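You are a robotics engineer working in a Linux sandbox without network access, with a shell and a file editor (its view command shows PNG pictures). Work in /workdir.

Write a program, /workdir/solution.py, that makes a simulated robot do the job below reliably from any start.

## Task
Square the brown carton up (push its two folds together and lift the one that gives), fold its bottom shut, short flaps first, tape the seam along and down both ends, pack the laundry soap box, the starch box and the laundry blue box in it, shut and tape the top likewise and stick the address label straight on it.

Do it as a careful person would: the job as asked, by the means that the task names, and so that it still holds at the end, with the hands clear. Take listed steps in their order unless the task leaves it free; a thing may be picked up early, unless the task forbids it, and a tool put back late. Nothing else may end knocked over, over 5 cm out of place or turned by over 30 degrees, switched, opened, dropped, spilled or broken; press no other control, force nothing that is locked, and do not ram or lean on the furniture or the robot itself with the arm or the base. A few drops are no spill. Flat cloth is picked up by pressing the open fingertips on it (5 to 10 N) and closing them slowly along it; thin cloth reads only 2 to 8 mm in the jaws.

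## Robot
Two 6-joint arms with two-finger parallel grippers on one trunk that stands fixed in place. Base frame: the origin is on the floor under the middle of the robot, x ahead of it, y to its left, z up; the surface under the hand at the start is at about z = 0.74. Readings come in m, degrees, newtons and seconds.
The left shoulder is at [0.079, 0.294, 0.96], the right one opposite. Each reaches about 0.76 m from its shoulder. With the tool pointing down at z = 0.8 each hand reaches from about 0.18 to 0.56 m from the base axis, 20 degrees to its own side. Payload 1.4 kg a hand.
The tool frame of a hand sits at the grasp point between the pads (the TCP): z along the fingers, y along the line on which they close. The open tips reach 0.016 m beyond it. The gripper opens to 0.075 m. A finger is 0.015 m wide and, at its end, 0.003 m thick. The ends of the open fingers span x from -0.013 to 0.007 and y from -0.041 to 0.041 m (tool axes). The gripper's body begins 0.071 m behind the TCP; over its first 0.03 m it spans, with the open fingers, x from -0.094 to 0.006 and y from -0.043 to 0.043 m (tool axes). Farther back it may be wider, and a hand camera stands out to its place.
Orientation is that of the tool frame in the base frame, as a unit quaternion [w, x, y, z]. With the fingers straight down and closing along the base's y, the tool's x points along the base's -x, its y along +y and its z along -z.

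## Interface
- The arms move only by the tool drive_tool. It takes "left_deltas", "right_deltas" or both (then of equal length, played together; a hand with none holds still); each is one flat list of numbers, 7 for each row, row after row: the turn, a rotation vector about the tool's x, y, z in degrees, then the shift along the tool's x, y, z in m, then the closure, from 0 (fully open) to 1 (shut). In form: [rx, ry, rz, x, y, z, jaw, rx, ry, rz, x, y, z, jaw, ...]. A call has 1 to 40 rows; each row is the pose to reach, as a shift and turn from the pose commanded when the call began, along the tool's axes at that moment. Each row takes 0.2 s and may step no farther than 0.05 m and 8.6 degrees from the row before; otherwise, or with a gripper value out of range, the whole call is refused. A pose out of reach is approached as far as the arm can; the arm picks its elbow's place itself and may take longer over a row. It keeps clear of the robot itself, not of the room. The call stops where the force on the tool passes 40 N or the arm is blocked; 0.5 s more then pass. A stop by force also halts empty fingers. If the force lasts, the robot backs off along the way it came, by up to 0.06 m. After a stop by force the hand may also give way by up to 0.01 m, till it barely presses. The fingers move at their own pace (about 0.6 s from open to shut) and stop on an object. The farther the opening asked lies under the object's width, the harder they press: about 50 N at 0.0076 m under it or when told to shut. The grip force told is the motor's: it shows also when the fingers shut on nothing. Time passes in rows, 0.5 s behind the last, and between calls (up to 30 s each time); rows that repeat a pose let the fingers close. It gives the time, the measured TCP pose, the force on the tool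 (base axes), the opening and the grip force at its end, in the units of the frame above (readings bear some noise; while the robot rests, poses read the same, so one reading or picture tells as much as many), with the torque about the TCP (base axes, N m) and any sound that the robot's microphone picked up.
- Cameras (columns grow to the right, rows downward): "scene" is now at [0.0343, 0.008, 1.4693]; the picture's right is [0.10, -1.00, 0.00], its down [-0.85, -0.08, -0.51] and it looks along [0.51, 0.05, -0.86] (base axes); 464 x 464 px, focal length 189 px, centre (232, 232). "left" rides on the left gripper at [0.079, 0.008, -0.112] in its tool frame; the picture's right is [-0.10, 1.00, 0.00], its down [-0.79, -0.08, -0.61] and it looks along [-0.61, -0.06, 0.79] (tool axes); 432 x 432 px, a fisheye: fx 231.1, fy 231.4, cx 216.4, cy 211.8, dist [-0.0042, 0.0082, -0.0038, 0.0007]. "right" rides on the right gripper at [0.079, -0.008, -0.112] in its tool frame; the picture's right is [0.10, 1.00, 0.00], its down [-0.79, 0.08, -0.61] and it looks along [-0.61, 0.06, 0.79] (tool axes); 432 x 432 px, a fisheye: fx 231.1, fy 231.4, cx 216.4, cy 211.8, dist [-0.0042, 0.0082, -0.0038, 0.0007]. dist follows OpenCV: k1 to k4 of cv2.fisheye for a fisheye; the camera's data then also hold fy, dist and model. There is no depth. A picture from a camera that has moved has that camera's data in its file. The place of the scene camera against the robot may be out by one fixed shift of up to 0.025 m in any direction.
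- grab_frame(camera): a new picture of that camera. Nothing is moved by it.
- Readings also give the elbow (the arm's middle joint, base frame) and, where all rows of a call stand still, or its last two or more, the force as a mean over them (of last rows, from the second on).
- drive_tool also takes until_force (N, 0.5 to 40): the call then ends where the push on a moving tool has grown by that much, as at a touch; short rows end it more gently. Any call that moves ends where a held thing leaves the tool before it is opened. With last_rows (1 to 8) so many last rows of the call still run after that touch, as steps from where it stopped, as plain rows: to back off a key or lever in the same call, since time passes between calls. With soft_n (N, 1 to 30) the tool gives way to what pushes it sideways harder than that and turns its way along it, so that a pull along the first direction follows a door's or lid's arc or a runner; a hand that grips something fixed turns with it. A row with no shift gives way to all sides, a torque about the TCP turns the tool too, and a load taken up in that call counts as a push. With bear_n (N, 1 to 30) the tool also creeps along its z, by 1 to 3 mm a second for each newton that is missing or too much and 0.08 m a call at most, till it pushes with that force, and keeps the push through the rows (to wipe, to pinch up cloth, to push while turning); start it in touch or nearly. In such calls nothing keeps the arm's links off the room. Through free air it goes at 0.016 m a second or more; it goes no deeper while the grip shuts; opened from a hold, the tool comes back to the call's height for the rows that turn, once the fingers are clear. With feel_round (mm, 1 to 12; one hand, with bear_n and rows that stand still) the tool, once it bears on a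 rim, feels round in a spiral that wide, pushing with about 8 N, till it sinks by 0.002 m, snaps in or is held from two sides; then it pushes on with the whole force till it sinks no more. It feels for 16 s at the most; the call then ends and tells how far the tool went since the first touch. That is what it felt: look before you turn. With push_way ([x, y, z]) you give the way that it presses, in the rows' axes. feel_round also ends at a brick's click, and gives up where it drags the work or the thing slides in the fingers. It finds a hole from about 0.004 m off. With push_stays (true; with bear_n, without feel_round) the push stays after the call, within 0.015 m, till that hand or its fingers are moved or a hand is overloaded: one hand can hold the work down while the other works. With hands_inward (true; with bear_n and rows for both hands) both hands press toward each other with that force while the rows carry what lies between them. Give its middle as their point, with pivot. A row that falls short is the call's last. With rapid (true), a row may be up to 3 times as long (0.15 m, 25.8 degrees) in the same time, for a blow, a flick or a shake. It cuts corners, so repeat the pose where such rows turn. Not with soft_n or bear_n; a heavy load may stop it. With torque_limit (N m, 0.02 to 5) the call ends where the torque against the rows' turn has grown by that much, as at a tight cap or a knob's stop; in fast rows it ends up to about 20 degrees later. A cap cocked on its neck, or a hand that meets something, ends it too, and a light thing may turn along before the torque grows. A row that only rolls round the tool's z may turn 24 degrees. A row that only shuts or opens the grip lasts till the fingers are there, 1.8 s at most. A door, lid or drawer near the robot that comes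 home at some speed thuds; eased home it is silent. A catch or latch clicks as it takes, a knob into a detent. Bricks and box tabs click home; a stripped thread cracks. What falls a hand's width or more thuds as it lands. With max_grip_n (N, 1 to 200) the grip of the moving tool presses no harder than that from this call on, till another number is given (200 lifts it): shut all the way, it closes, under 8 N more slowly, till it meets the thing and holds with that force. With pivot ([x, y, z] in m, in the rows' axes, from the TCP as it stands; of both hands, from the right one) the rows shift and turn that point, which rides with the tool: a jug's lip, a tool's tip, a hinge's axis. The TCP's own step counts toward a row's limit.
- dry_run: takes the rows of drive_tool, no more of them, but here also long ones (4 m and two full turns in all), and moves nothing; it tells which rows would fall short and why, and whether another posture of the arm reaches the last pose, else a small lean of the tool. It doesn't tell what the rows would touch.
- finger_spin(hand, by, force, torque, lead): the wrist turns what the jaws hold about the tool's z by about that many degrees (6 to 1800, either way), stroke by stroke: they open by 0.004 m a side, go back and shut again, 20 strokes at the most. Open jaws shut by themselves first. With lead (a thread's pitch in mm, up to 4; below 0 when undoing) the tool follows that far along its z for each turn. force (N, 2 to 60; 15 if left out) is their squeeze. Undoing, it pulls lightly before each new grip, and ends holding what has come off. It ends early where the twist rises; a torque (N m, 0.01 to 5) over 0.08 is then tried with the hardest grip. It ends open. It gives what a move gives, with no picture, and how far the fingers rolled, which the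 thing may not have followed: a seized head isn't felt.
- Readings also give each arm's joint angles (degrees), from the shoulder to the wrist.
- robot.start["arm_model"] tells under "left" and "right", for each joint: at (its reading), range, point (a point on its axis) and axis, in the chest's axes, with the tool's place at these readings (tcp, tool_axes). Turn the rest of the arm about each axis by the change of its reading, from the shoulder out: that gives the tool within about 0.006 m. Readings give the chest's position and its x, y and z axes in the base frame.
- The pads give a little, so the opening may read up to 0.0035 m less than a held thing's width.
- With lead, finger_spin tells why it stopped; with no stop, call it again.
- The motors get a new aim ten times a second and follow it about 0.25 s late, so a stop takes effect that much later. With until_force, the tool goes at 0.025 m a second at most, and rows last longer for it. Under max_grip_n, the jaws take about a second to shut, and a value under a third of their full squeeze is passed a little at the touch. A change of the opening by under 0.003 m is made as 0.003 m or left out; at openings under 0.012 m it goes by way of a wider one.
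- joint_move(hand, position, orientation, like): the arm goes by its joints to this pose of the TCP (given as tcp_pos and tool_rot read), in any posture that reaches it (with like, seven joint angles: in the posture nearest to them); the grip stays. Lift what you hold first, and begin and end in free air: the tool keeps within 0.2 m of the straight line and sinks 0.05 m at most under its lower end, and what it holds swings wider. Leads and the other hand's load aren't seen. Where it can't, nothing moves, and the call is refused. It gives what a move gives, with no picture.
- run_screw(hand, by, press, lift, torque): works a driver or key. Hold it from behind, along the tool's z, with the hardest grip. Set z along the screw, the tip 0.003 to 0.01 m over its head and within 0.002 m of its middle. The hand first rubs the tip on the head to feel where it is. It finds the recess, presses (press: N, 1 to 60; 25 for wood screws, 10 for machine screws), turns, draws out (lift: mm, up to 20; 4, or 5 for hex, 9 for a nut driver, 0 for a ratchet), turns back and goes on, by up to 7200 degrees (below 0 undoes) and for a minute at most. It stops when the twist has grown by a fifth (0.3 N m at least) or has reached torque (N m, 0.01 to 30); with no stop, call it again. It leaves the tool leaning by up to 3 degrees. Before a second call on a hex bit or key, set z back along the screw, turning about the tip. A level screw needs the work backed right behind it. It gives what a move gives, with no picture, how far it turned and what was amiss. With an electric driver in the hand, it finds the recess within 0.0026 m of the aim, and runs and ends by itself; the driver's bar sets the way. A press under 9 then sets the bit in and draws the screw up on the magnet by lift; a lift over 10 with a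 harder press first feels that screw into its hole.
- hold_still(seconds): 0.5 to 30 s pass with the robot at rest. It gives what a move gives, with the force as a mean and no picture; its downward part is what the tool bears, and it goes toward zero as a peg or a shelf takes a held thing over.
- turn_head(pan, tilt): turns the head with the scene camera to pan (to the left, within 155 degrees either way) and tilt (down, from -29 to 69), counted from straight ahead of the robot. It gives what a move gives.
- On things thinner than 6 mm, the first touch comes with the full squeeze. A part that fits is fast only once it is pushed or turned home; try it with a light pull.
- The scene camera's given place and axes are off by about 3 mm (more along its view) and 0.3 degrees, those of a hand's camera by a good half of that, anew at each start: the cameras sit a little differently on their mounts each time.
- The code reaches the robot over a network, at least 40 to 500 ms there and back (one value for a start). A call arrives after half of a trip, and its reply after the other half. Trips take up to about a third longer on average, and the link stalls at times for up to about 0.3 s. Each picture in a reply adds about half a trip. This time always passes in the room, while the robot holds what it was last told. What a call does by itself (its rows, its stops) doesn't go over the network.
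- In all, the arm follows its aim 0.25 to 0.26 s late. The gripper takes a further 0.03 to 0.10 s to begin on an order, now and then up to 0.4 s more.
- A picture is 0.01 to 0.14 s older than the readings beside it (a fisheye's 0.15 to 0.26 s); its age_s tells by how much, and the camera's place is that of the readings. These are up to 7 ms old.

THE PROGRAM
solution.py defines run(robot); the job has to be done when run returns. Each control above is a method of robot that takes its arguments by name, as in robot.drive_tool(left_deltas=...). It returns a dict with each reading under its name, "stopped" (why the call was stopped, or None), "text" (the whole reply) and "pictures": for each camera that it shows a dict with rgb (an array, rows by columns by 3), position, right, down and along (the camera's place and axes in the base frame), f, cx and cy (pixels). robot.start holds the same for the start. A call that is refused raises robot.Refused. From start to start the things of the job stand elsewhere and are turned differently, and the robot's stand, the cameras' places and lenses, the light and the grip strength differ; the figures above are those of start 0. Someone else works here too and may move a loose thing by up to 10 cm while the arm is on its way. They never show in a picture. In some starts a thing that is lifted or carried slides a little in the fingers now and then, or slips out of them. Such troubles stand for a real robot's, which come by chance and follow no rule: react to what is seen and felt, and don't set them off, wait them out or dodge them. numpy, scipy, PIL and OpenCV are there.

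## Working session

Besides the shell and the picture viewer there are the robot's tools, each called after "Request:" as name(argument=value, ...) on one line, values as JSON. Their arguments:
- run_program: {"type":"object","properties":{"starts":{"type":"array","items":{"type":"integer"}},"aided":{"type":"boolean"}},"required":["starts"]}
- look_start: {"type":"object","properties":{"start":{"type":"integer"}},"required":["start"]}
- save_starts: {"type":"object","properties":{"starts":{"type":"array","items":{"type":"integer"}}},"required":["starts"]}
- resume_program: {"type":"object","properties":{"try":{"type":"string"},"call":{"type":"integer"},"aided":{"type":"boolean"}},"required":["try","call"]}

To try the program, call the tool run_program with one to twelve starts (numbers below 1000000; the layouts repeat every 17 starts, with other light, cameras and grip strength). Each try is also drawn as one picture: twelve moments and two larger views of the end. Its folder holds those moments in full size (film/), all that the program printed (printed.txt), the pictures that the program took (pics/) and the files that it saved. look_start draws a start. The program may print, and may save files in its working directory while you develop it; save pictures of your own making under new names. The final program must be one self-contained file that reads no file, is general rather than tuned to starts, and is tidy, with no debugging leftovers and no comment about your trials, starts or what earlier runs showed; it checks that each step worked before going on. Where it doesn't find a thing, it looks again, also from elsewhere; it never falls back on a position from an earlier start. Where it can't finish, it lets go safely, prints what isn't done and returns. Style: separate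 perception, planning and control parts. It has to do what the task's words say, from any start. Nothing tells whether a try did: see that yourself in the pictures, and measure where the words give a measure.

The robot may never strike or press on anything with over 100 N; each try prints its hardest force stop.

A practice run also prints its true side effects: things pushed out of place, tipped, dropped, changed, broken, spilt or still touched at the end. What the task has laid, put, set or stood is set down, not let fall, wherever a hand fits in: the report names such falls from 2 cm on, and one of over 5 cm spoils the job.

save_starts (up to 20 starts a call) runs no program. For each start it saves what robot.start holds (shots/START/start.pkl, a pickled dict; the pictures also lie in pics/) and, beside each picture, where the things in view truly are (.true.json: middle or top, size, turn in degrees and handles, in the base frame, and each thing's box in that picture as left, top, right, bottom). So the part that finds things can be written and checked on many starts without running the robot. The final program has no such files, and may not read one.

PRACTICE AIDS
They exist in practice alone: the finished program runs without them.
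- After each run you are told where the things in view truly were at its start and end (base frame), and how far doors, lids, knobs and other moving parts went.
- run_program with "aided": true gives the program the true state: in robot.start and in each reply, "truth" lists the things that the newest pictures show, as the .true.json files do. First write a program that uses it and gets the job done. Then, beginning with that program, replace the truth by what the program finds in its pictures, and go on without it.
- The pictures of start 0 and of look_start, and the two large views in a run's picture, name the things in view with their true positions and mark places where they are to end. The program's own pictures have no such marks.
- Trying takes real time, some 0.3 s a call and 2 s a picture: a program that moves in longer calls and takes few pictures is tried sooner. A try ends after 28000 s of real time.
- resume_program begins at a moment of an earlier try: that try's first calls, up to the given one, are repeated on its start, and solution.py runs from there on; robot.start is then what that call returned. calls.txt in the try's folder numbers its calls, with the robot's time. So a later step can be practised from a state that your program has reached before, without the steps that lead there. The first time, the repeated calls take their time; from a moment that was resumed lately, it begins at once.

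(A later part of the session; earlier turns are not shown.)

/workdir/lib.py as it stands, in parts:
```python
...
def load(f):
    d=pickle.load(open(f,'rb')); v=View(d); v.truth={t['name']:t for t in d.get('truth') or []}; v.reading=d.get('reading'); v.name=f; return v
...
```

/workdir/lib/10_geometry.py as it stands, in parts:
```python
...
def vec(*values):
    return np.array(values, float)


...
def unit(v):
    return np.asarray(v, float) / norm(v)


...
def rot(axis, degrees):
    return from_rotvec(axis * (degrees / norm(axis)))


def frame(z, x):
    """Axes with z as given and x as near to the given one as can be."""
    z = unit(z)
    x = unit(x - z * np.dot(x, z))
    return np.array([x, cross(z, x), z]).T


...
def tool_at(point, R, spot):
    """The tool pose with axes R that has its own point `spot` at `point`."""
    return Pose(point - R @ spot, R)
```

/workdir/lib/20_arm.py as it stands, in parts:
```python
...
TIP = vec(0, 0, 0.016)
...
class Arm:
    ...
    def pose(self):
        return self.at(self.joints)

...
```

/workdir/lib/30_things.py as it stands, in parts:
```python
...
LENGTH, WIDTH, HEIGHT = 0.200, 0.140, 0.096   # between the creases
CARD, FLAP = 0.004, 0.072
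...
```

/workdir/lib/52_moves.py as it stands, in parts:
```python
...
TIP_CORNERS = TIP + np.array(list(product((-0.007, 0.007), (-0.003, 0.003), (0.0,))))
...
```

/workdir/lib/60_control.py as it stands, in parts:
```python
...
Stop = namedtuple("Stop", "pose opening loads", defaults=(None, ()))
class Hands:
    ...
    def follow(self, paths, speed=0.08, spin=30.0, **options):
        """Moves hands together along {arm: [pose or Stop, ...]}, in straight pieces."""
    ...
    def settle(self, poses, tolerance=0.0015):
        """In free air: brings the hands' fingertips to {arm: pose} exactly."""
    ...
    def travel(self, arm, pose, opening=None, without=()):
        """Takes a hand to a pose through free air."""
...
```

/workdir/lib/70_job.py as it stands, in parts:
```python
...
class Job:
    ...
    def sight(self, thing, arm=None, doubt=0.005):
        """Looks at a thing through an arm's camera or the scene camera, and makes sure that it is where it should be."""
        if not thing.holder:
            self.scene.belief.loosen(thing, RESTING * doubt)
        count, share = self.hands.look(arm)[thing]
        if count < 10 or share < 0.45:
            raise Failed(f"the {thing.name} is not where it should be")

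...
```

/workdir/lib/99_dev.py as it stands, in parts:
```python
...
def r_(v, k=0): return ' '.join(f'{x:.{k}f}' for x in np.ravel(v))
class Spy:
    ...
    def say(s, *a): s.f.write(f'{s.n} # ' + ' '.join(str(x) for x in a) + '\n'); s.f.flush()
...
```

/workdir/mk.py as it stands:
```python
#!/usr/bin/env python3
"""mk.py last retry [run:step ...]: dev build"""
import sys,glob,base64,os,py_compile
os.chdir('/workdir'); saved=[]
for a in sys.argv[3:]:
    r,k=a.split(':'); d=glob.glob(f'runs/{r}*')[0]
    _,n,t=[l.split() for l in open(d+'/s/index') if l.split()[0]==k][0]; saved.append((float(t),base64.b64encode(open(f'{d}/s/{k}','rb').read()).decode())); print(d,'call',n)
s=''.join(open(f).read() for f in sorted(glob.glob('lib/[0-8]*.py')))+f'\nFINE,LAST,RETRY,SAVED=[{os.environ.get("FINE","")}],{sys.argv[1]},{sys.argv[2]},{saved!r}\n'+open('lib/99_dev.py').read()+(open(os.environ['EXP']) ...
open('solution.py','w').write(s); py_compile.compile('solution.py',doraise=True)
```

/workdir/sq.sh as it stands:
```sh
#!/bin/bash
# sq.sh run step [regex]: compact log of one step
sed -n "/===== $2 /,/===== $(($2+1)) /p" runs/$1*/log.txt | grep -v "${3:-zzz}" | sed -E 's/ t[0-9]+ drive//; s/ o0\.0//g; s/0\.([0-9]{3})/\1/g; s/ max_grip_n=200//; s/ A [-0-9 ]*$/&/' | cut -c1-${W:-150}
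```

```bash
cd /workdir && python3 - <<'E'
import pickle,glob
f=sorted(glob.glob('runs/069_start0/k/*scene.pkl'))
seen={}
for p in f:
    for t in pickle.load(open(p,'rb'))['truth']:
        if 'carton' in t['name'] and ('wall' in t['name'] or t['name']=='brown carton' or 'bottom' in t['name']): seen.setdefault(t['name'],{k:v for k,v in t.items() if k not in('box','name')})
for k,v in seen.items(): print(k,v)
E
./sq.sh 069_start14 2 look | sed -n '/touch/,+3p' | head -12;  ./sq.sh 069_start0 2 look | sed -n '/touch/,$p'
```

```text
brown carton {'centre': [0.445, -0.088, 0.742], 'size': [0.2, 0.096, 0.004], 'yaw': -88.0, 'tilt': 0, 'foot_top_z': [0.74, 0.743]}
brown carton right wall {'centre': [0.462, -0.257, 0.813], 'moves': 'turns', 'axis': [-1.0, -0.07, 0.0], 'pivot': [0.462, -0.246, 0.743], 'now': 82.5, 'shut_open': [90.0, 0.0]}
brown carton right bottom flap {'centre': [0.383, -0.263, 0.813], 'handles': [[0.355, -0.261, 0.791]], 'moves': 'turns', 'axis': [-0.01, 0.13, -0.99], 'pivot': [0.418, -0.26, 0.813], 'now': -0.0, 'shut_open': [90.0, 0.0]}
brown carton back wall {'centre': [0.456, -0.164, 0.884], 'moves': 'turns', 'axis': [-1.0, -0.07, 0.0], 'pivot': [0.463, -0.264, 0.882], 'now': 97.5, 'shut_open': [90.0, 0.0]}
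brown carton back bottom flap {'centre': [0.372, -0.17, 0.884], 'handles': [[0.347, -0.204, 0.884]], 'moves': 'turns', 'axis': [0.07, -1.0, 0.0], 'pivot': [0.408, -0.168, 0.884], 'now': 0.0, 'shut_open': [90.0, 0.0]}
brown carton front bottom flap {'centre': [0.371, -0.152, 0.742], 'handles': [[0.342, -0.122, 0.742]], 'moves': 'turns', 'axis': [-0.07, 1.0, 0.0], 'pivot': [0.407, -0.15, 0.742], 'now': 0.1, 'shut_open': [90.0, 0.0]}
brown carton left wall {'centre': [0.448, -0.054, 0.813], 'moves': 'turns', 'axis': [-1.0, -0.07, 0.0], 'pivot': [0.449, -0.065, 0.883], 'now': 82.5, 'shut_open': [90.0, 0.0]}
brown carton left bottom flap {'centre': [0.368, -0.059, 0.813], 'handles': [[0.341, -0.064, 0.835]], 'moves': 'turns', 'axis': [0.01, -0.13, 0.99], 'pivot': [0.404, -0.057, 0.813], 'now': 0.0, 'shut_open': [90.0, 0.0]}
32 # touch [ 3.488  2.35  -994] [1233 -082 -1.511]
33 L10 R10 L[304 -062 762 F -4 16 9] R[384 -396 772 F 4 -16 -0] @336 -159 747 y-75 t3
34 L10 R10 L[322 -074 763 F -4 11 -1] R[405 -398 849 F 2 -9 1] @354 -168 769 y-74 t16
35 L12 R12 L[305 -059 760 F 3 2 5] R[388 -407 757 F -1 2 2] @337 -160 742 y-76 t0
44 # touch [ 2.915  1.615 -968] [11.623 -3.048 -1.751]
45 L10 R10 L[307 -058 761 F -6 19 11] R[377 -392 770 F 6 -22 -1] @337 -154 748 y-76 t4
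46 L11 R11 L[326 -071 762 F -3 12 -0] R[400 -396 845 F 2 -9 0] @356 -164 769 y-76 t16
47 L12 R12 L[311 -056 760 F 1 2 6] R[383 -406 754 F 0 1 1] @342 -156 742 y-77 t0
55 # touch [ 2.523  1.676 -2.081] [11.3   -391 -1.754]
56 L10 R10 L[313 -052 761 F 0 16 9] R[375 -388 772 F 3 -20 1] sq9
57 L11 R11 L[340 -078 768 F -4 10 -0] R[397 -383 851 F 1 -7 1] sq47 @368 -178 745 y-78 t2
58 L11 R11 L[396 -147 762 F -4 9 3] R[441 -361 895 F 1 -5 5] sq89 T3,0,0,0 @420 -251 743 y-81 t1
32 # touch [ 2.256 -1.521 -1.829] [ 6.55  -988 -609]
33 L8 R8 L[426 010 767 F -4 21 13] R[455 -326 771 F 1 -18 -2] @447 -085 747 y-88 t3
34 L11 R11 L[430 -002 776 F -2 8 1] R[455 -309 846 F 1 -5 2] sq44 @449 -100 746 y-87 t3
35 L8 R8 L[429 -044 768 F -4 8 6] R[451 -251 892 F 4 -5 5] sq92 @448 -146 743 y-87 t1
36 R3 R[451 -250 890 F 0 -9 17] 
37 L6 L[432 -010 807 F 2 -2 -1] sq95 @449 -146 742 y-87 t0
38 L21 L[120 529 999 F 0 1 0] 
39 R13 R[452 -120 845 F -2 -8 26] sq135 @462 -110 742 y-84 t0
40 R18 R[452 -316 918 F -4 2 -1] sq82 @455 -146 742 y-86 t0
41 # ===== 3 stand the carton with its bottom up real 94
```

```bash
cd /workdir && cat > exp/x3.py <<'E'


def experiment(job):
    scene, hands, carton = job.scene, job.hands, job.scene.carton
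    left, right = scene.arms
    def at(arm, o, out, up):
        fore, turn, lean = o; R = rot(Y, turn) @ rot(Z, -arm.side * lean) @ rot(X, -fore) @ frame(-Y, -Z); c = TIP_CORNERS @ R.T; i = np.argmin(arm.side * c[:, 0])
        point = carton.pose(vec(LENGTH / 2 if arm.side > 0 else -LENGTH / 2 - WIDTH, -CARD + c[i, 1] - c[:, 1].min(), 0) + vec(arm.side * out, up - WIDTH / 2, 0))
        return tool_at(point, carton.pose.R @ R, TIP_CORNERS[i]), point
    def high(arm, o): return 1000 * (arm.pose(TIP) - at(arm, o, 0, 0)[0](TIP))[2]
    for lo, ro in (((45, 30, 38), (0, 15, 38)), ((30, 0, 38), (15, 0, 38))):
        SPY.say('CONFIG', lo, ro); O = {left: lo, right: ro}
        for arm in O:
            hands.travel(arm, at(arm, O[arm], 0.012, 0.03)[0], 0); job.sight(carton, arm, 0.008)
        hands.settle({arm: at(arm, O[arm], 0.012, 0.006)[0] for arm in O}, 0.002)
        hands.follow({arm: [Stop(at(arm, O[arm], 0.012, -0.003)[0], loads=[(-2 * Z, at(arm, O[arm], 0.012, 0)[1])])] for arm in O})
        g = {arm: high(arm, O[arm]) / 1000 for arm in O}; SPY.say('GROUND', g[left], g[right])
        for hl, hr in ((0, 0.001), (0, 0.003), (0, 0.005), (0, 0.007), (0, 0.009), (0.003, 0.003), (0.003, 0.005), (0.003, 0.007)):
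            way = unit(carton.pose.x)
            hands.follow({arm: [at(arm, O[arm], 0.008, 0.012)[0]] for arm in O}); job.sight(carton, right, 0.004)
            hands.settle({left: at(left, lo, 0.004, g[left] + hl + 0.002 * (hl == 0))[0], right: at(right, ro, 0.005, g[right] + hr)[0]}, 0.001)
            def stop(force, lift):
                a, b = at(left, lo, 0.001, g[left] + hl), at(right, ro, -0.005, g[right] + hr + lift)
                return {left: [Stop(a[0], loads=[(-force * way - (hl == 0) * (1 + force / 4) * Z, a[1])])], right: [Stop(b[0], loads=[(force * way, b[1])])]}
            hands.follow(stop(4, 0), speed=0.06, spin=15); hs = r_([high(a, O[a]) - 1000 * g[a] for a in O], 1); res = []
            for f, lift in ((9, 0.006), (15, 0.012)):
                hands.follow(stop(f, lift), speed=0.06, spin=15); T = SPY.truth; res += [T['brown carton left wall']['now'], T['brown carton']['tilt']]
            SPY.say('RES', hl, hr, 'measured', hs, res)
            hands.follow(stop(0, 0), speed=0.08, spin=20)
        hands.follow({arm: [at(arm, O[arm], 0.012, 0.03)[0]] for arm in O})
E
EXP=exp/x3.py ./mk.py 6 0 069_start9:2 069_start12:2
```

```text
runs/069_start9 call 20
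runs/069_start12 call 23
```

Request:
resume_program(try="069_start12", call=23, aided=true)

```text
start 12: the program ran to its end; ended at 141 s after 83 calls; force stops 1, the hardest at 48 N; side effects: order label is still touched; picture: runs/070_start12/film.png
truly, at the start (base frame, m): brown carton middle [0.47, -0.18, 0.742], turned -90.0 degrees; laundry soap box middle [0.326, 0.03, 0.755], turned -90.0 degrees; brown carton inside top [0.428, -0.18, 0.813], turned -90.0 degrees; starch box middle [0.353, 0.202, 0.758], turned 81.0 degrees; laundry blue box middle [0.465, 0.214, 0.757], turned -158.0 degrees; address label middle [0.58, 0.06, 0.815], turned -90.0 degrees; brown carton left bottom flap middle [0.39, -0.15, 0.748], turned to 0.0 degrees (shut 90.0, open 0.0); brown carton front bottom flap middle [0.386, -0.18, 0.742], turned to 0.0 degrees (shut 90.0, open 0.0); brown carton left wall middle [0.47, -0.15, 0.748], turned to 2.0 degrees (shut 90.0, open 0.0); brown carton back bottom flap middle [0.386, -0.32, 0.751], turned to 0.0 degrees (shut 90.0, open 0.0); brown carton back wall middle [0.47, -0.32, 0.751], turned to 178.0 degrees (shut 90.0, open 0.0); brown carton left top flap middle [0.55, -0.15, 0.748], turned to 0.0 degrees (shut 90.0, open 0.0); brown carton front top flap middle [0.554, -0.18, 0.742], turned to 0.0 degrees (shut 90.0, open 0.0); brown carton back top flap middle [0.554, -0.32, 0.751], turned to 0.0 degrees (shut 90.0, open 0.0); label feeder middle [0.606, 0.06, 0.777], turned -90.0 degrees; blue tape gun middle [0.488, -0.553, 0.769], turned 5.0 degrees
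truly, at the end (base frame, m): brown carton middle [0.485, -0.168, 0.742], turned -90.0 degrees; laundry soap box middle [0.326, 0.03, 0.755], turned -90.0 degrees; brown carton inside top [0.443, -0.168, 0.813], turned -90.0 degrees; starch box middle [0.353, 0.202, 0.758], turned 81.0 degrees; laundry blue box middle [0.465, 0.214, 0.757], turned -158.0 degrees; address label middle [0.58, 0.06, 0.816], turned -90.0 degrees; brown carton right wall middle [0.485, -0.338, 0.744], turned to 2.0 degrees (shut 90.0, open 0.0); brown carton left wall middle [0.485, -0.138, 0.748], turned to 2.0 degrees (shut 90.0, open 0.0); brown carton back wall middle [0.485, -0.308, 0.751], turned to 178.0 degrees (shut 90.0, open 0.0); brown carton left bottom flap middle [0.406, -0.137, 0.748], turned to 0.0 degrees (shut 90.0, open 0.0); brown carton right bottom flap middle [0.405, -0.337, 0.744], turned to 0.0 degrees (shut 90.0, open 0.0); brown carton left top flap middle [0.565, -0.138, 0.748], turned to 0.0 degrees (shut 90.0, open 0.0); brown carton back top flap middle [0.569, -0.308, 0.751], turned to 0.0 degrees (shut 90.0, open 0.0); brown carton back bottom flap middle [0.401, -0.307, 0.751], turned to 0.0 degrees (shut 90.0, open 0.0); brown carton front bottom flap middle [0.402, -0.167, 0.742], turned to 0.1 degrees (shut 90.0, open 0.0); label feeder middle [0.606, 0.06, 0.777], turned -90.0 degrees
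truly, parts that move: brown carton left bottom flap turns from 90 (shut) to 0 (open) degrees: 0 at the start, 0 to 0 on the way, 0 at the end; brown carton front bottom flap turns from 90 (shut) to 0 (open) degrees: 0 at the start, 0 to 0.1 on the way, 0.1 at the end; brown carton left wall turns from 90 (shut) to 0 (open) degrees: 2 at the start, 2 to 5 on the way, 2 at the end; brown carton back bottom flap turns from 90 (shut) to 0 (open) degrees: 0 at the start, 0 to 0 on the way, 0 at the end; brown carton back wall turns from 90 (shut) to 0 (open) degrees: 178 at the start, 175 to 178 on the way, 178 at the end; brown carton left top flap turns from 90 (shut) to 0 (open) degrees: 0 at the start, 0 to 0 on the way, 0 at the end; brown carton front top flap turns from 90 (shut) to 0 (open) degrees: 0 at the start, 0 to 0 on the way, 0 at the end; brown carton back top flap turns from 90 (shut) to 0 (open) degrees: 0 at the start, 0 to 0 on the way, 0 at the end
```

```bash
cd /workdir && grep -h "CONFIG\|GROUND\|RES\|FAILED" runs/070*/log.txt | cut -c1-200
```

```text
23 # CONFIG (45, 30, 38) (0, 15, 38)
29 # GROUND -0.0023278429616774288 -0.0001697248209321378
37 # RES 0 0.001 measured 0.6 0.7 [2.0, 0, 2.0, 1]
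45 # RES 0 0.003 measured 0.9 1.1 [2.0, 0, 2.0, 1]
54 # RES 0 0.005 measured 0.9 6.9 [2.0, 0, 2.0, 1]
63 # RES 0 0.007 measured 0.9 6.8 [2.0, 0, 4.5, 0]
72 # RES 0 0.009 measured 0.9 7.1 [2.0, 1, 5.0, 0]
81 # RES 0.003 0.003 measured 4.0 3.7 [2.0, 0, 2.0, 1]
89 # RES 0.003 0.005 measured 11.2 6.9 [2.0, 0, 2.0, 0]
98 # RES 0.003 0.007 measured 9.7 10.0 [2.0, 0, 2.0, 0]
100 # CONFIG (30, 0, 38) (15, 0, 38)
106 # FAILED Failed('a move was stopped: stopped in row 2 (left hand): the force on the tool passed its limit at 48 N (the readings are from after the stop); the commanded pose is now the measured one
```

```bash
cd /workdir && for s in 0 14; do for k in 4 5 6; do ./sq.sh 069_start$s $k | grep -v "=====" ; done; done
```

```text
84 # plan_stroke right c3.3 side=0 along=-0.02 roll=15 (0s)
85 R21 R[350 -042 1.005 F 0 0 -0] T0,0,0,2
86 look right carton 91/0.91 [-1 4 1] A 74 0 -4 0 0 0 0 0 0
87 R2 R[353 -045 996 F -1 0 1] 
88 R27 R[382 -112 868 F -1 -2 1] sq87 B143,-4,0,-2 T0,0,0,1 @334 -195 859 y-64 t90
89 R11 R[375 -099 1.017 F 1 -0 -1] B75,-4,-2,-2 @330 -175 859 y-64 t90
90 look right carton 150/0.53 [10 14 1] A 75 74 -4 0 0 0 0 0 0
90 # plan_stroke right c3.3 side=-8 along=-0.01 roll=15 (0s)
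91 R30 R[474 -237 1.010 F 1 -0 1] 
92 look right carton 81/0.73 [-14 -9 1] A 75 74 -4 0 0 0 0 0 0
93 R3 R[454 -255 999 F 2 2 1] 
94 R2 R[458 -255 1.002 F 2 2 1] 
95 R27 R[415 -195 873 F -0 -0 5] B98,-4,142,-1 T0,0,0,3 @326 -178 859 y-64 t90
96 R11 R[434 -203 1.026 F -1 1 -2] B75,-4,74,-1 T0,0,0,1 @339 -198 859 y-63 t90
97 look right carton 116/0.49 [-6 8 1] A 75 74 -4 76 0 0 0 0 0
97 # plan_long_flaps right c1.0 lean=15 inset=047 turn=0 left c14.2 along=-0.06 fore=55 lean=51 right c0.0 along=0 fore=45 lean=35 (0s)
98 R15 R[369 -175 1.012 F 0 0 2 o74.5] 
99 look right carton 235/0.64 [-2 5 1] starch 36/0.22 [-3 6 -0] A 75 71 -4 77 0 0 0 0 0
100 R5 R[375 -181 960 F -1 -0 1 o74.5] 
101 R2 R[376 -182 956 F -0 1 1 o74.5] 
102 R8 R[370 -185 912 F 2 0 3 o74.5] B100,-4,100,-1 T0,0,0,2 @337 -199 859 y-63 t89
103 L22 L[475 -092 983 F -5 3 -0] 
104 look left gun 16/0.13 carton 91/0.68 [-4 6 1] A 75 90 -4 89 0 0 0 0 0
105 L2 L[459 -093 985 F 3 -1 0] 
106 L19 L[398 -116 902 F 2 1 2] B101,-12,100,-1 T0,0,0,1 @294 -228 859 y-58 t90
107 R8 R[374 -184 1.009 F -3 -2 -1 o74.5] B83,-6,74,-1 @293 -231 859 y-57 t90
108 R7 R[304 -218 972 F -0 -0 1] 
109 look right leaflet 126/0.34 carton 153/0.08 [40 38 1] feeder 44/0.29 soap 44/0.33 [-4 5 -0] starch 29/0.00 [-3 6 -0] A 75 90 88 89 0 0 0 0 0
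109 # FAILED Failed('the carton is not where it should be') 
110 # plan_stroke right c0.1 side=0 along=0 roll=0 (0s)
111 R22 R[345 -047 1.005 F 0 0 1] T1,0,0,2
112 look right carton 84/0.89 [14 -3 1] A 86 0 -6 0 0 0 0 0 0
113 R2 R[344 -048 995 F 2 1 1] 
114 R27 R[377 -115 867 F -0 -1 3] sq87 B142,-7,0,-1 T1,1,0,1 @346 -195 859 y-60 t90
115 R11 R[370 -099 1.018 F -0 -1 -1] B74,-7,-2,-1 @340 -177 859 y-60 t90
116 look right carton 110/0.91 [14 -3 1] A 86 69 -6 0 0 0 0 0 0
116 # plan_stroke right c0.0 side=0 along=0 roll=0 (0s)
117 R30 R[465 -249 1.011 F -0 -1 1] 
118 look right carton 83/0.89 [13 -6 1] A 86 69 -5 0 0 0 0 0 0
119 R2 R[470 -248 999 F -2 -1 -1] 
120 R28 R[433 -182 870 F -3 0 4] B102,-7,140,-2 @342 -179 859 y-61 t90
121 R11 R[444 -193 1.022 F -0 0 -0] B74,-7,73,-1 @353 -200 859 y-59 t90
122 look right carton 120/0.91 [13 -5 1] A 87 70 -6 69 0 0 0 0 0
122 # plan_long_flaps right c1.0 lean=15 inset=047 turn=0 left c4.6 along=-0.06 fore=45 lean=51 right c0.0 along=0 fore=45 lean=35 (0s)
123 R15 R[388 -178 1.012 F 0 -0 1 o74.8] 
124 look right carton 216/0.89 [14 -3 1] A 87 71 -6 70 0 0 0 0 0
125 R5 R[390 -177 960 F 2 1 0 o74.8] 
126 R2 R[391 -175 956 F -1 -1 0 o74.8] 
127 R2 R[390 -176 952 F 3 1 1 o74.8] 
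128 R2 R[393 -176 956 F -3 -1 -2 o74.8] 
129 R8 R[387 -180 911 F -0 -0 2 o74.8] B101,-7,101,-1 T1,1,0,2 @352 -201 859 y-59 t90
130 L21 L[480 -056 976 F -4 1 -1] 
131 look left carton 89/0.89 [12 -4 1] A 87 83 -6 84 0 0 0 0 0
132 L2 L[470 -060 975 F 6 -2 1] 
133 L19 L[405 -089 897 F -2 2 0] B102,-10,102,-1 T1,0,0,1 @331 -232 859 y-44 t90
134 R8 R[390 -179 1.009 F -2 -1 -1 o74.8] B74,-10,72,-1 @332 -233 859 y-43 t90
134 # FAILED Failed('the right hand finds no clear way') 
```

```bash
cd /workdir; ls; wc -l lib/*.py exp/*.py; nproc
```

```text
__pycache__
armerr.pkl
dev.py
ed.py
exp
fake.py
go.sh
lay.py
layouts.py
lg.sh
lib
lib.py
lq.sh
mk.py
mk.sh
mont.py
off.py
off1.py
off2.py
off3.py
off4.py
old
p1.py
p2.py
pics
runs
sc.sh
shots
solution.py
sq.sh
src
start0
v
   136 lib/10_geometry.py
   151 lib/20_arm.py
   193 lib/30_things.py
   316 lib/40_perception.py
   109 lib/45_scene.py
   128 lib/50_planning.py
   394 lib/52_moves.py
    76 lib/54_places.py
   120 lib/60_control.py
   241 lib/70_job.py
    93 lib/99_dev.py
   385 exp/common.py
   301 exp/common_old.py
    34 exp/e1.py
     9 exp/e10.py
    14 exp/e11.py
     4 exp/e12.py
    10 exp/e13.py
    12 exp/e14.py
    10 exp/e15.py
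     7 exp/e16.py
    17 exp/e17.py
    10 exp/e18.py
    26 exp/e19.py
    28 exp/e2.py
     7 exp/e20.py
     9 exp/e21.py
     2 exp/e22.py
     5 exp/e23.py
     4 exp/e24.py
     3 exp/e25.py
    17 exp/e26.py
    12 exp/e27.py
    13 exp/e28.py
     6 exp/e29.py
    34 exp/e3.py
     4 exp/e30.py
     4 exp/e31.py
     3 exp/e32.py
    11 exp/e33.py
     7 exp/e34.py
     6 exp/e35.py
    13 exp/e36.py
     5 exp/e37.py
     6 exp/e38.py
     8 exp/e39.py
    22 exp/e4.py
     7 exp/e40.py
    11 exp/e41.py
     8 exp/e42.py
     8 exp/e43.py
     9 exp/e44.py
    11 exp/e45.py
    17 exp/e46.py
    14 exp/e5.py
    12 exp/e6.py
    14 exp/e7.py
    19 exp/e8.py
    11 exp/e9.py
    28 exp/x1.py
    17 exp/x2.py
    30 exp/x3.py
  3241 total
2
```

```bash
cd /workdir; cat lib/60_control.py lib/70_job.py
```

```text
# ============================================================================
# Control
# ============================================================================

ROW_TIME, MAX_ROWS = 0.2, 40
FULL_GRIP = 200
MAX_TRIM = vec(0.8, 1.2, 1.2, 4, 3, 3)
Stop = namedtuple("Stop", "pose opening loads", defaults=(None, ()))


class Hands:
    """Takes the hands through true poses, allowing for their soft joints, and takes the pictures."""

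    def __init__(self, robot, scene):
        self.robot, self.scene = robot, scene
        self.aim = {arm: arm.reading for arm in scene.arms}   # the commanded pose
        self.jaw = {arm: arm.opening for arm in scene.arms}
        self.trim = {arm: np.zeros(6) for arm in scene.arms}   # by how much the joints come to rest short of the command
        self.give = {arm: np.zeros(6) for arm in scene.arms}   # the part of the command that bears loads
        self.heard = ""

    def call(self, name, **arguments):
        try:
            reply = getattr(self.robot, name)(**arguments)
        except self.robot.Refused as refusal:
            raise Failed(f"{name} was refused: {refusal}") from refusal
        if "left_tcp_pos" in reply:
            self.scene.read(reply)
        self.heard = " ".join(re.findall(r"heard: (.*)", reply["text"]))
        return reply

    def picture(self, arm=None):
        camera = arm.name if arm else "scene"
        return View(self.call("grab_frame", camera=camera)["pictures"][camera])

    def look(self, arm=None):
        return self.scene.absorb(self.picture(arm), arm)

    def wait(self, seconds):
        self.call("hold_still", seconds=seconds)

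    def play(self, rows, **options):
        """Plays rows {arm: [(commanded pose, opening), ...]}."""
        for first in range(0, len(next(iter(rows.values()))), MAX_ROWS):
            deltas = {}
            for arm, steps in rows.items():
                back, steps = self.aim[arm].inv(), steps[first:first + MAX_ROWS]
                table = [(*rotvec(back.R @ pose.R), *back(pose.p), np.clip(1 - opening / FULL_OPENING, 0, 1)) for pose, opening in steps]
                deltas[arm.name + "_deltas"] = np.round(table, 5).ravel().tolist()
            reply = self.call("drive_tool", **deltas, **options)
            short = any(float(shift) > 0.008 or float(turn) > 4 for shift, turn in re.findall(r"short by ([\d.]+) m and ([\d.]+) deg", reply["text"]))
            for arm, steps in rows.items():
                self.aim[arm], self.jaw[arm] = steps[first:first + MAX_ROWS][-1]
                if reply["stopped"] or short:
                    self.aim[arm], self.trim[arm], self.give[arm] = arm.reading, np.zeros(6), np.zeros(6)
            if reply["stopped"] or short:
                raise Failed(f"a move was stopped: {reply['stopped'] or 'out of reach'}")

    def command(self, arm, stop):
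        """The joints to command for a stop."""
        joints = arm.solve(arm.eased(stop.pose))[0]
        weights = [(thing.weight * Z, stop.pose(thing.local.p)) for thing in self.scene.held_by(arm)]
        self.give[arm] = arm.give(joints, [*stop.loads, *weights])
        return np.clip(joints + self.give[arm] + self.trim[arm], JOINT_LOW + 0.5, JOINT_HIGH - 0.5)

    def follow(self, paths, speed=0.08, spin=30.0, **options):
        """Moves hands together along {arm: [pose or Stop, ...]}, in straight pieces."""
        rows = {arm: [(self.aim[arm], self.jaw[arm])] for arm in paths}
        for stops in zip(*paths.values()):
            stops = {arm: stop if isinstance(stop, Stop) else Stop(stop) for arm, stop in zip(paths, stops)}
            goals = {arm: arm.reading_at(self.command(arm, stop)) for arm, stop in stops.items()}
            shift, turn = np.max([rows[arm][-1][0].gap(goals[arm]) for arm in paths], axis=0)
            count = max(1, math.ceil(max(shift / speed, turn / spin) / ROW_TIME))
            for arm, stop in stops.items():
                pose, opening = rows[arm][-1]
                change = 0.0 if stop.opening is None else stop.opening - opening
                rows[arm] += [(pose.toward(goals[arm], t), opening + t * change) for t in np.arange(1, count + 1) / count]
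        self.play({arm: steps[1:] + steps[-1:] for arm, steps in rows.items()}, **options)

    def move(self, arm, *stops, **options):
        self.follow({arm: stops}, **options)

    def grip(self, arm, opening, force=FULL_GRIP):
        self.play({arm: [(self.aim[arm], opening)]}, max_grip_n=force)

    def rest(self, arm):
        """In free air: learns by how much the arm has stopped short."""
        self.trim[arm] = np.clip(arm.joints_read(self.aim[arm]) - arm.joints - self.give[arm], -MAX_TRIM, MAX_TRIM)

    def settle(self, poses, tolerance=0.0015):
        """In free air: brings the hands' fingertips to {arm: pose} exactly."""
        for _ in range(3):
            for arm in poses:
                self.rest(arm)
            paths = {arm: [pose] for arm, pose in poses.items() if norm(arm.pose(TIP) - pose(TIP)) > tolerance}
            if not paths:
                return
            self.follow(paths)

    def travel(self, arm, pose, opening=None, without=()):
        """Takes a hand to a pose through free air."""
        opening = self.jaw[arm] if opening is None else opening
        loads = [carried(thing.local, thing.balls()) for thing in self.scene.held_by(arm)]
        hand = np.vstack([hand_balls(arm.opening), *(loads or [hand_balls(opening)])])
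        room = Room.of(self.scene, arm, without)
        goal, margin = arm.solve(arm.eased(pose))
        way = margin > 0 and room.gap(arm.balls(goal, hand)) > -0.012 and find_way(arm.joints, goal, lambda joints: room.gap(arm.balls(joints, hand)))
        if not way:
            raise Failed(f"the {arm.name} hand finds no clear way")
        postures = np.vstack([way[0], *(joint_line(a, b, 2.0)[1:] for a, b in zip(way, way[1:]))])
        postures += np.linspace(arm.joints_read(self.aim[arm]) - way[0], self.command(arm, Stop(pose)) - goal, len(postures))
        poses = [arm.reading_at(joints) for joints in postures]
        elapsed = np.cumsum([0] + [max(np.divide(a.gap(b), (0.23, 40))) + 1e-6 for a, b in zip(poses, poses[1:])])
        progress = np.linspace(0, 1, 2 + int(elapsed[-1] / ROW_TIME))[1:]
        postures = np.column_stack([np.interp(progress * elapsed[-1], elapsed, column) for column in postures.T])
        rows = [(arm.reading_at(joints), self.jaw[arm] + t * (opening - self.jaw[arm])) for joints, t in zip(postures, progress)]
        self.play({arm: rows + rows[-1:]})
        self.rest(arm)


# ============================================================================
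# The job
# ============================================================================

HEAD_POSES = ((-10, 50), (-40, 52), (25, 52), (-10, 66))
OVERBEND = 148   # the carton is pushed so far past square that it springs back to square
FOLD_FORCE = ((2.5, 7), (3.5, 11), (5, 15), (7, 18), (10, 18), (15, 16), (21, 12.5), (30, 8.5), (45, 6.5))   # the carton's angle and the push


class Job:
    def __init__(self, robot):
        self.scene = Scene(robot.start)
        self.hands = Hands(robot, self.scene)
        self.gun_home = self.gun_rest = None

    # ---- Looking ----

    def park(self, *arms):
        for arm in arms:
            pose = Pose((0.12, 0.52 * arm.side, 1.0), pointing(60 * arm.side, 0))
            if arm.pose.gap(pose)[0] > 0.04:
                self.hands.travel(arm, pose)

    def survey(self, wanted):
        """Finds the things afresh with the arms out of the way, turning the head if some are not seen."""
        scene = self.scene
        self.park(*sorted(scene.arms, key=lambda arm: -arm.side * arm.pose.p[1]))
        for turns, (pan, tilt) in enumerate(HEAD_POSES):
            self.hands.call("turn_head", pan=pan, tilt=tilt)
            wanted = scene.discover(self.hands.picture(), wanted)
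            if not wanted:
                break
        if turns:
            self.hands.call("turn_head", pan=HEAD_POSES[0][0], tilt=HEAD_POSES[0][1])
        missing = [thing.name for thing in wanted if thing is not scene.leaflet]
        if missing:
            raise Failed("can't find the " + " and the ".join(missing))

    def sight(self, thing, arm=None, doubt=0.005):
        """Looks at a thing through an arm's camera or the scene camera, and makes sure that it is where it should be."""
        if not thing.holder:
            self.scene.belief.loosen(thing, RESTING * doubt)
        count, share = self.hands.look(arm)[thing]
        if count < 10 or share < 0.45:
            raise Failed(f"the {thing.name} is not where it should be")

    # ---- Taking and putting ----

    def take(self, arm, thing, grip, width, force):
        hands = self.hands
        hands.travel(arm, (thing.pose * grip).backed(0.07), min(width + 0.03, FULL_OPENING))
        self.sight(thing, arm, 0.012)
        hands.move(arm, (thing.pose * grip).backed(0.035), speed=0.12)
        self.sight(thing, arm)
        hands.settle({arm: (thing.pose * grip).backed(0.03)}, 0.003)
        hands.move(arm, thing.pose * grip)
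        hands.settle({arm: thing.pose * grip}, 0.003)
        hands.grip(arm, 0, force)
        if abs(arm.opening - width) > 0.005:
            raise Failed(f"the hand has not got hold of the {thing.name}")
        self.scene.hold(thing, arm)
        hands.move(arm, arm.pose.shifted(0.06 * Z))
        self.sight(thing, arm)

    def lower(self, thing, pose, clearance):
        """Sets a held thing down at `pose` from above, and lets go of it."""
        arm, hands = thing.holder, self.hands
        grip = thing.local.inv()
        hands.move(arm, pose.shifted(0.012 * Z) * grip)
        hands.settle({arm: pose.shifted(0.012 * Z) * grip}, 0.003)
        hands.move(arm, Stop(pose * grip, loads=[(-(thing.weight + 1) * Z, pose.p)]), speed=0.04)
        self.scene.put(thing, pose, 0.005)
        hands.grip(arm, arm.opening + clearance)
        hands.move(arm, (pose * grip).backed(0.07), speed=0.12)

    def set_down(self, thing, pose):
        arm = thing.holder
        self.hands.travel(arm, pose.shifted(0.05 * Z) * thing.local.inv())
        self.sight(thing, arm)
        self.lower(thing, pose, 0.025)
        self.sight(thing, arm)

    def move_gun(self, goals):
        gun = self.scene.gun
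        choice = plan_gun_move(self.scene, goals)
        grip, goal = choice.plan
        self.take(choice.arm, gun, grip, HANDLE.size[1], FULL_GRIP)
        self.set_down(gun, goal)

    # ---- The steps ----

    def find_things(self):
        self.survey(list(self.scene.marks))

    def ready_gun(self):
        """The gun goes to a place beside the work, turned so that it can be taken the right way round for taping."""
        self.gun_home = self.gun_home or self.scene.gun.pose
        self.move_gun(gun_rests(self.scene))
        self.gun_rest = self.scene.gun.pose

    def square(self):
        scene, hands, carton = self.scene, self.hands, self.scene.carton
        left, right = scene.arms
        *choices, shift = plan_squaring(scene, OVERBEND)
        at = {choice.arm: choice.plan for choice in choices}

        def stop(arm, angle, force, up=0.0, down=0.0):
            """The left finger stands on the table till the carton gives; the right one closes the gap to it."""
            low = at[left](angle, 0.002, np.interp(angle, (15, 28, 75, 90), (0, 0.009, 0.009, 0.003)))
            high = at[right](angle, -0.006, up)
            way = unit(low[1] - high[1])
            if arm is left:
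                return Stop(low[0], loads=[(-min(force, 18) * way * (1, 1, 0) - (1 + force / 3) * (angle < 12) * Z, low[1])])
            return Stop(high[0], loads=[(force * way - down * Z, high[1])])

        def push(*stages):
            hands.follow({arm: [stop(arm, *stage) for stage in stages] for arm in scene.arms}, speed=0.06, spin=15)
            return norm(left.pose(TIP) - right.pose(TIP))

        for arm in scene.arms:
            hands.travel(arm, at[arm](FLAT, 0.015, 0.045)[0], 0)
            self.sight(carton, arm, 0.012)
        for effort, up in ((1.0, 0.0), (1.2, -0.002), (1.3, 0.002)):
            hands.follow({arm: [at[arm](FLAT, 0.012, 0.015)[0]] for arm in scene.arms})
            for arm in scene.arms:
                self.sight(carton, arm, 0.003)
            hands.settle({left: at[left](FLAT, 0.005, 0.007)[0], right: at[right](FLAT, 0.008, up)[0]}, 0.0012)
            hands.move(left, stop(left, FLAT, 0))
            span = push((FLAT, 0, up), (FLAT, 4, up))
            SPY.say('touch', *(1000 * (arm.pose(TIP) - at[arm](FLAT)[0](TIP)) @ carton.pose.R for arm in scene.arms))  # DEV
            stages = [(angle, effort * force, up) for angle, force in FOLD_FORCE]
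            push(*stages[:5])
            if span - push(*stages[5:]) > 0.012:
                break
            push((20, 5, up), (FLAT, 5, up), (FLAT, 0, up))
            hands.follow({arm: [at[arm](FLAT, 0.008, 0.008)[0]] for arm in scene.arms})
        else:
            raise Failed("the carton doesn't open")
        push((60, 5), (75, 4), (85, 4), (90, 4))

        def bend(angle, down):
            return stop(right, angle, max(0, 3 - abs(angle - 92) / 10), 0, down)

        hands.move(right, bend(92, 8), speed=0.05, spin=12)
        hands.move(left, at[left](90, 0.02, 0.01)[0], at[left](90, 0.04, 0.04)[0])
        bends = [bend(angle, np.interp(angle, (100, 140), (8, 4))) for angle in np.linspace(100, OVERBEND, 6)]
        returns = [bend(angle, 2) for angle in np.linspace(OVERBEND - 10, 95, 5)]
        returns += [at[right](88, -0.002)[0], at[right](80, 0.04, 0.03)[0]]
        scene.put(carton, carton.pose * Pose(shift + 0.005 * X), 0.008)
        scene.expect(SQUARE, 92, 4)
        self.park(left)
        hands.move(right, *bends, speed=0.07, spin=12)
        hands.move(right, *returns, speed=0.07, spin=12)
        scene.expect(SQUARE, 80, 7)
        self.sight(carton, None, 0.01)
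        if abs(carton.square - 90) > 22:
            raise Failed("the carton is not square")

    def stand_up(self, end):
        """Stands the lying carton up at the place of work, with that end up."""
        scene, hands, carton = self.scene, self.hands, self.scene.carton
        choice = plan_work_place(scene, end, plan_turn)
        arm, turn, wall = choice.arm, choice.plan, upper_wall(carton)
        self.park(*(other for other in scene.arms if other is not arm))
        hands.travel(arm, turn.entry(-0.02)[0], FULL_OPENING)
        self.sight(carton, arm, 0.012)
        hands.settle({arm: turn.entry(-0.015)[0]}, 0.004)
        hands.move(arm, turn.entry(0.04)[0])
        hands.move(arm, Stop(turn.entry(0.04)[1], 0.02), speed=0.04)
        hands.grip(arm, 0)
        if not 0.0012 < arm.opening < 0.008:
            raise Failed("the hand has not got hold of the flap")
        hands.move(arm, *turn.poses[:-1], speed=0.1)
        hands.move(arm, turn.poses[-1], speed=0.04)
        scene.put(carton, turn.goal, 0.012)
        scene.expect(carton.slot(end, wall), -5, 6)
        scene.expect(SQUARE, carton.square, 8 if end == BOTTOM else 0.5)
        hands.grip(arm, 0.03)
        hands.move(arm, turn.poses[-1].backed(0.06), speed=0.12)
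        self.park(arm)
        self.sight(carton)

    def fold_short(self, end, wall):
        scene, hands, carton = self.scene, self.hands, self.scene.carton
        choice = plan_stroke(scene, end, wall)
        arm, at = choice.arm, choice.plan
        self.park(*(other for other in scene.arms if other is not arm))
        angles = [angle for angle in STROKE if angle > carton.angle(end, wall) - 15]
        hands.travel(arm, at(angles[0])[0].shifted(0.025 * Z), 0)
        self.sight(carton, arm, 0.01)
        hands.settle({arm: at(angles[0])[0].shifted(0.015 * Z)}, 0.003)
        hands.move(arm, *(Stop(pose, loads=[load]) for pose, load in map(at, angles)), speed=0.06, spin=20)
        hands.move(arm, *(at(angle)[0].shifted(up * Z) for angle, up in ((90, 0.005), (60, 0.02), (50, 0.06))), speed=0.1)
        scene.expect(carton.slot(end, wall), 70, 10)
        self.sight(carton, arm, 0.008)
        if carton.angle(end, wall) < 55:
            raise Failed("a short flap has not stayed folded")

    def fold_long(self, end):
        """The short flaps are held down till the first long flap lies over them."""
        scene, hands, carton = self.scene, self.hands, self.scene.carton
        left, right = scene.arms
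        holding, *pushes = plan_long_flaps(scene, end)
        walls = long_walls(carton)
        hands.travel(right, holding.plan(0.09), FULL_OPENING)
        self.sight(carton, right)
        hands.move(right, holding.plan(0.04))
        hands.settle({right: holding.plan(0.035)}, 0.002)
        hands.move(right, Stop(holding.plan(0.015), loads=[(-3 * Z, holding.plan(0.015)(TIP))]),
                   Stop(holding.plan(0), loads=[(-14 * Z, holding.plan(0)(TIP))]), speed=0.04)
        for wall in SHORT_WALLS:
            scene.expect(carton.slot(end, wall), 88, 4)
        for push, wall in zip(pushes, walls):
            arm, start = push.arm, carton.angle(end, wall)
            hands.travel(arm, push.plan(start, 0.02)[0], 0)
            self.sight(carton, arm, 0.002)
            hands.settle({arm: push.plan(start, 0.012)[0]}, 0.003)
            stops = []
            for angle in np.linspace(start, 88, 9):
                pose, point, way = push.plan(angle)
                stops.append(Stop(pose, loads=[(way * crease_moment(wall, angle) / 0.057 - min(angle / 8, 3) * Z, point)]))
            hands.move(arm, *stops, speed=0.06)
            scene.expect(carton.slot(end, wall), 88, 4)
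            if arm is left:
                hands.move(right, holding.plan(0.02), holding.plan(0.09))
        hands.follow({push.arm: [push.plan(angle, off)[0] for angle, off in ((75, 0), (55, 0.005), (45, 0.04))] for push in pushes})
        for wall in LONG_WALLS:
            scene.expect(carton.slot(end, wall), 45, 8)
        self.sight(carton, left)
        if min(carton.angle(end, wall) for wall in LONG_WALLS) < 30:
            raise Failed("a long flap has not stayed folded")

    def steps(self):
        steps = [("find the things", self.find_things), ("get the tape gun ready", self.ready_gun), ("square the carton up", self.square)]
        for end, name in ((BOTTOM, "bottom"),):
            steps.append((f"stand the carton with its {name} up", partial(self.stand_up, end)))
            steps += [(f"fold a short flap of the {name}", partial(self.fold_short, end, wall)) for wall in SHORT_WALLS]
            steps.append((f"fold the long flaps of the {name}", partial(self.fold_long, end)))
        return steps
```

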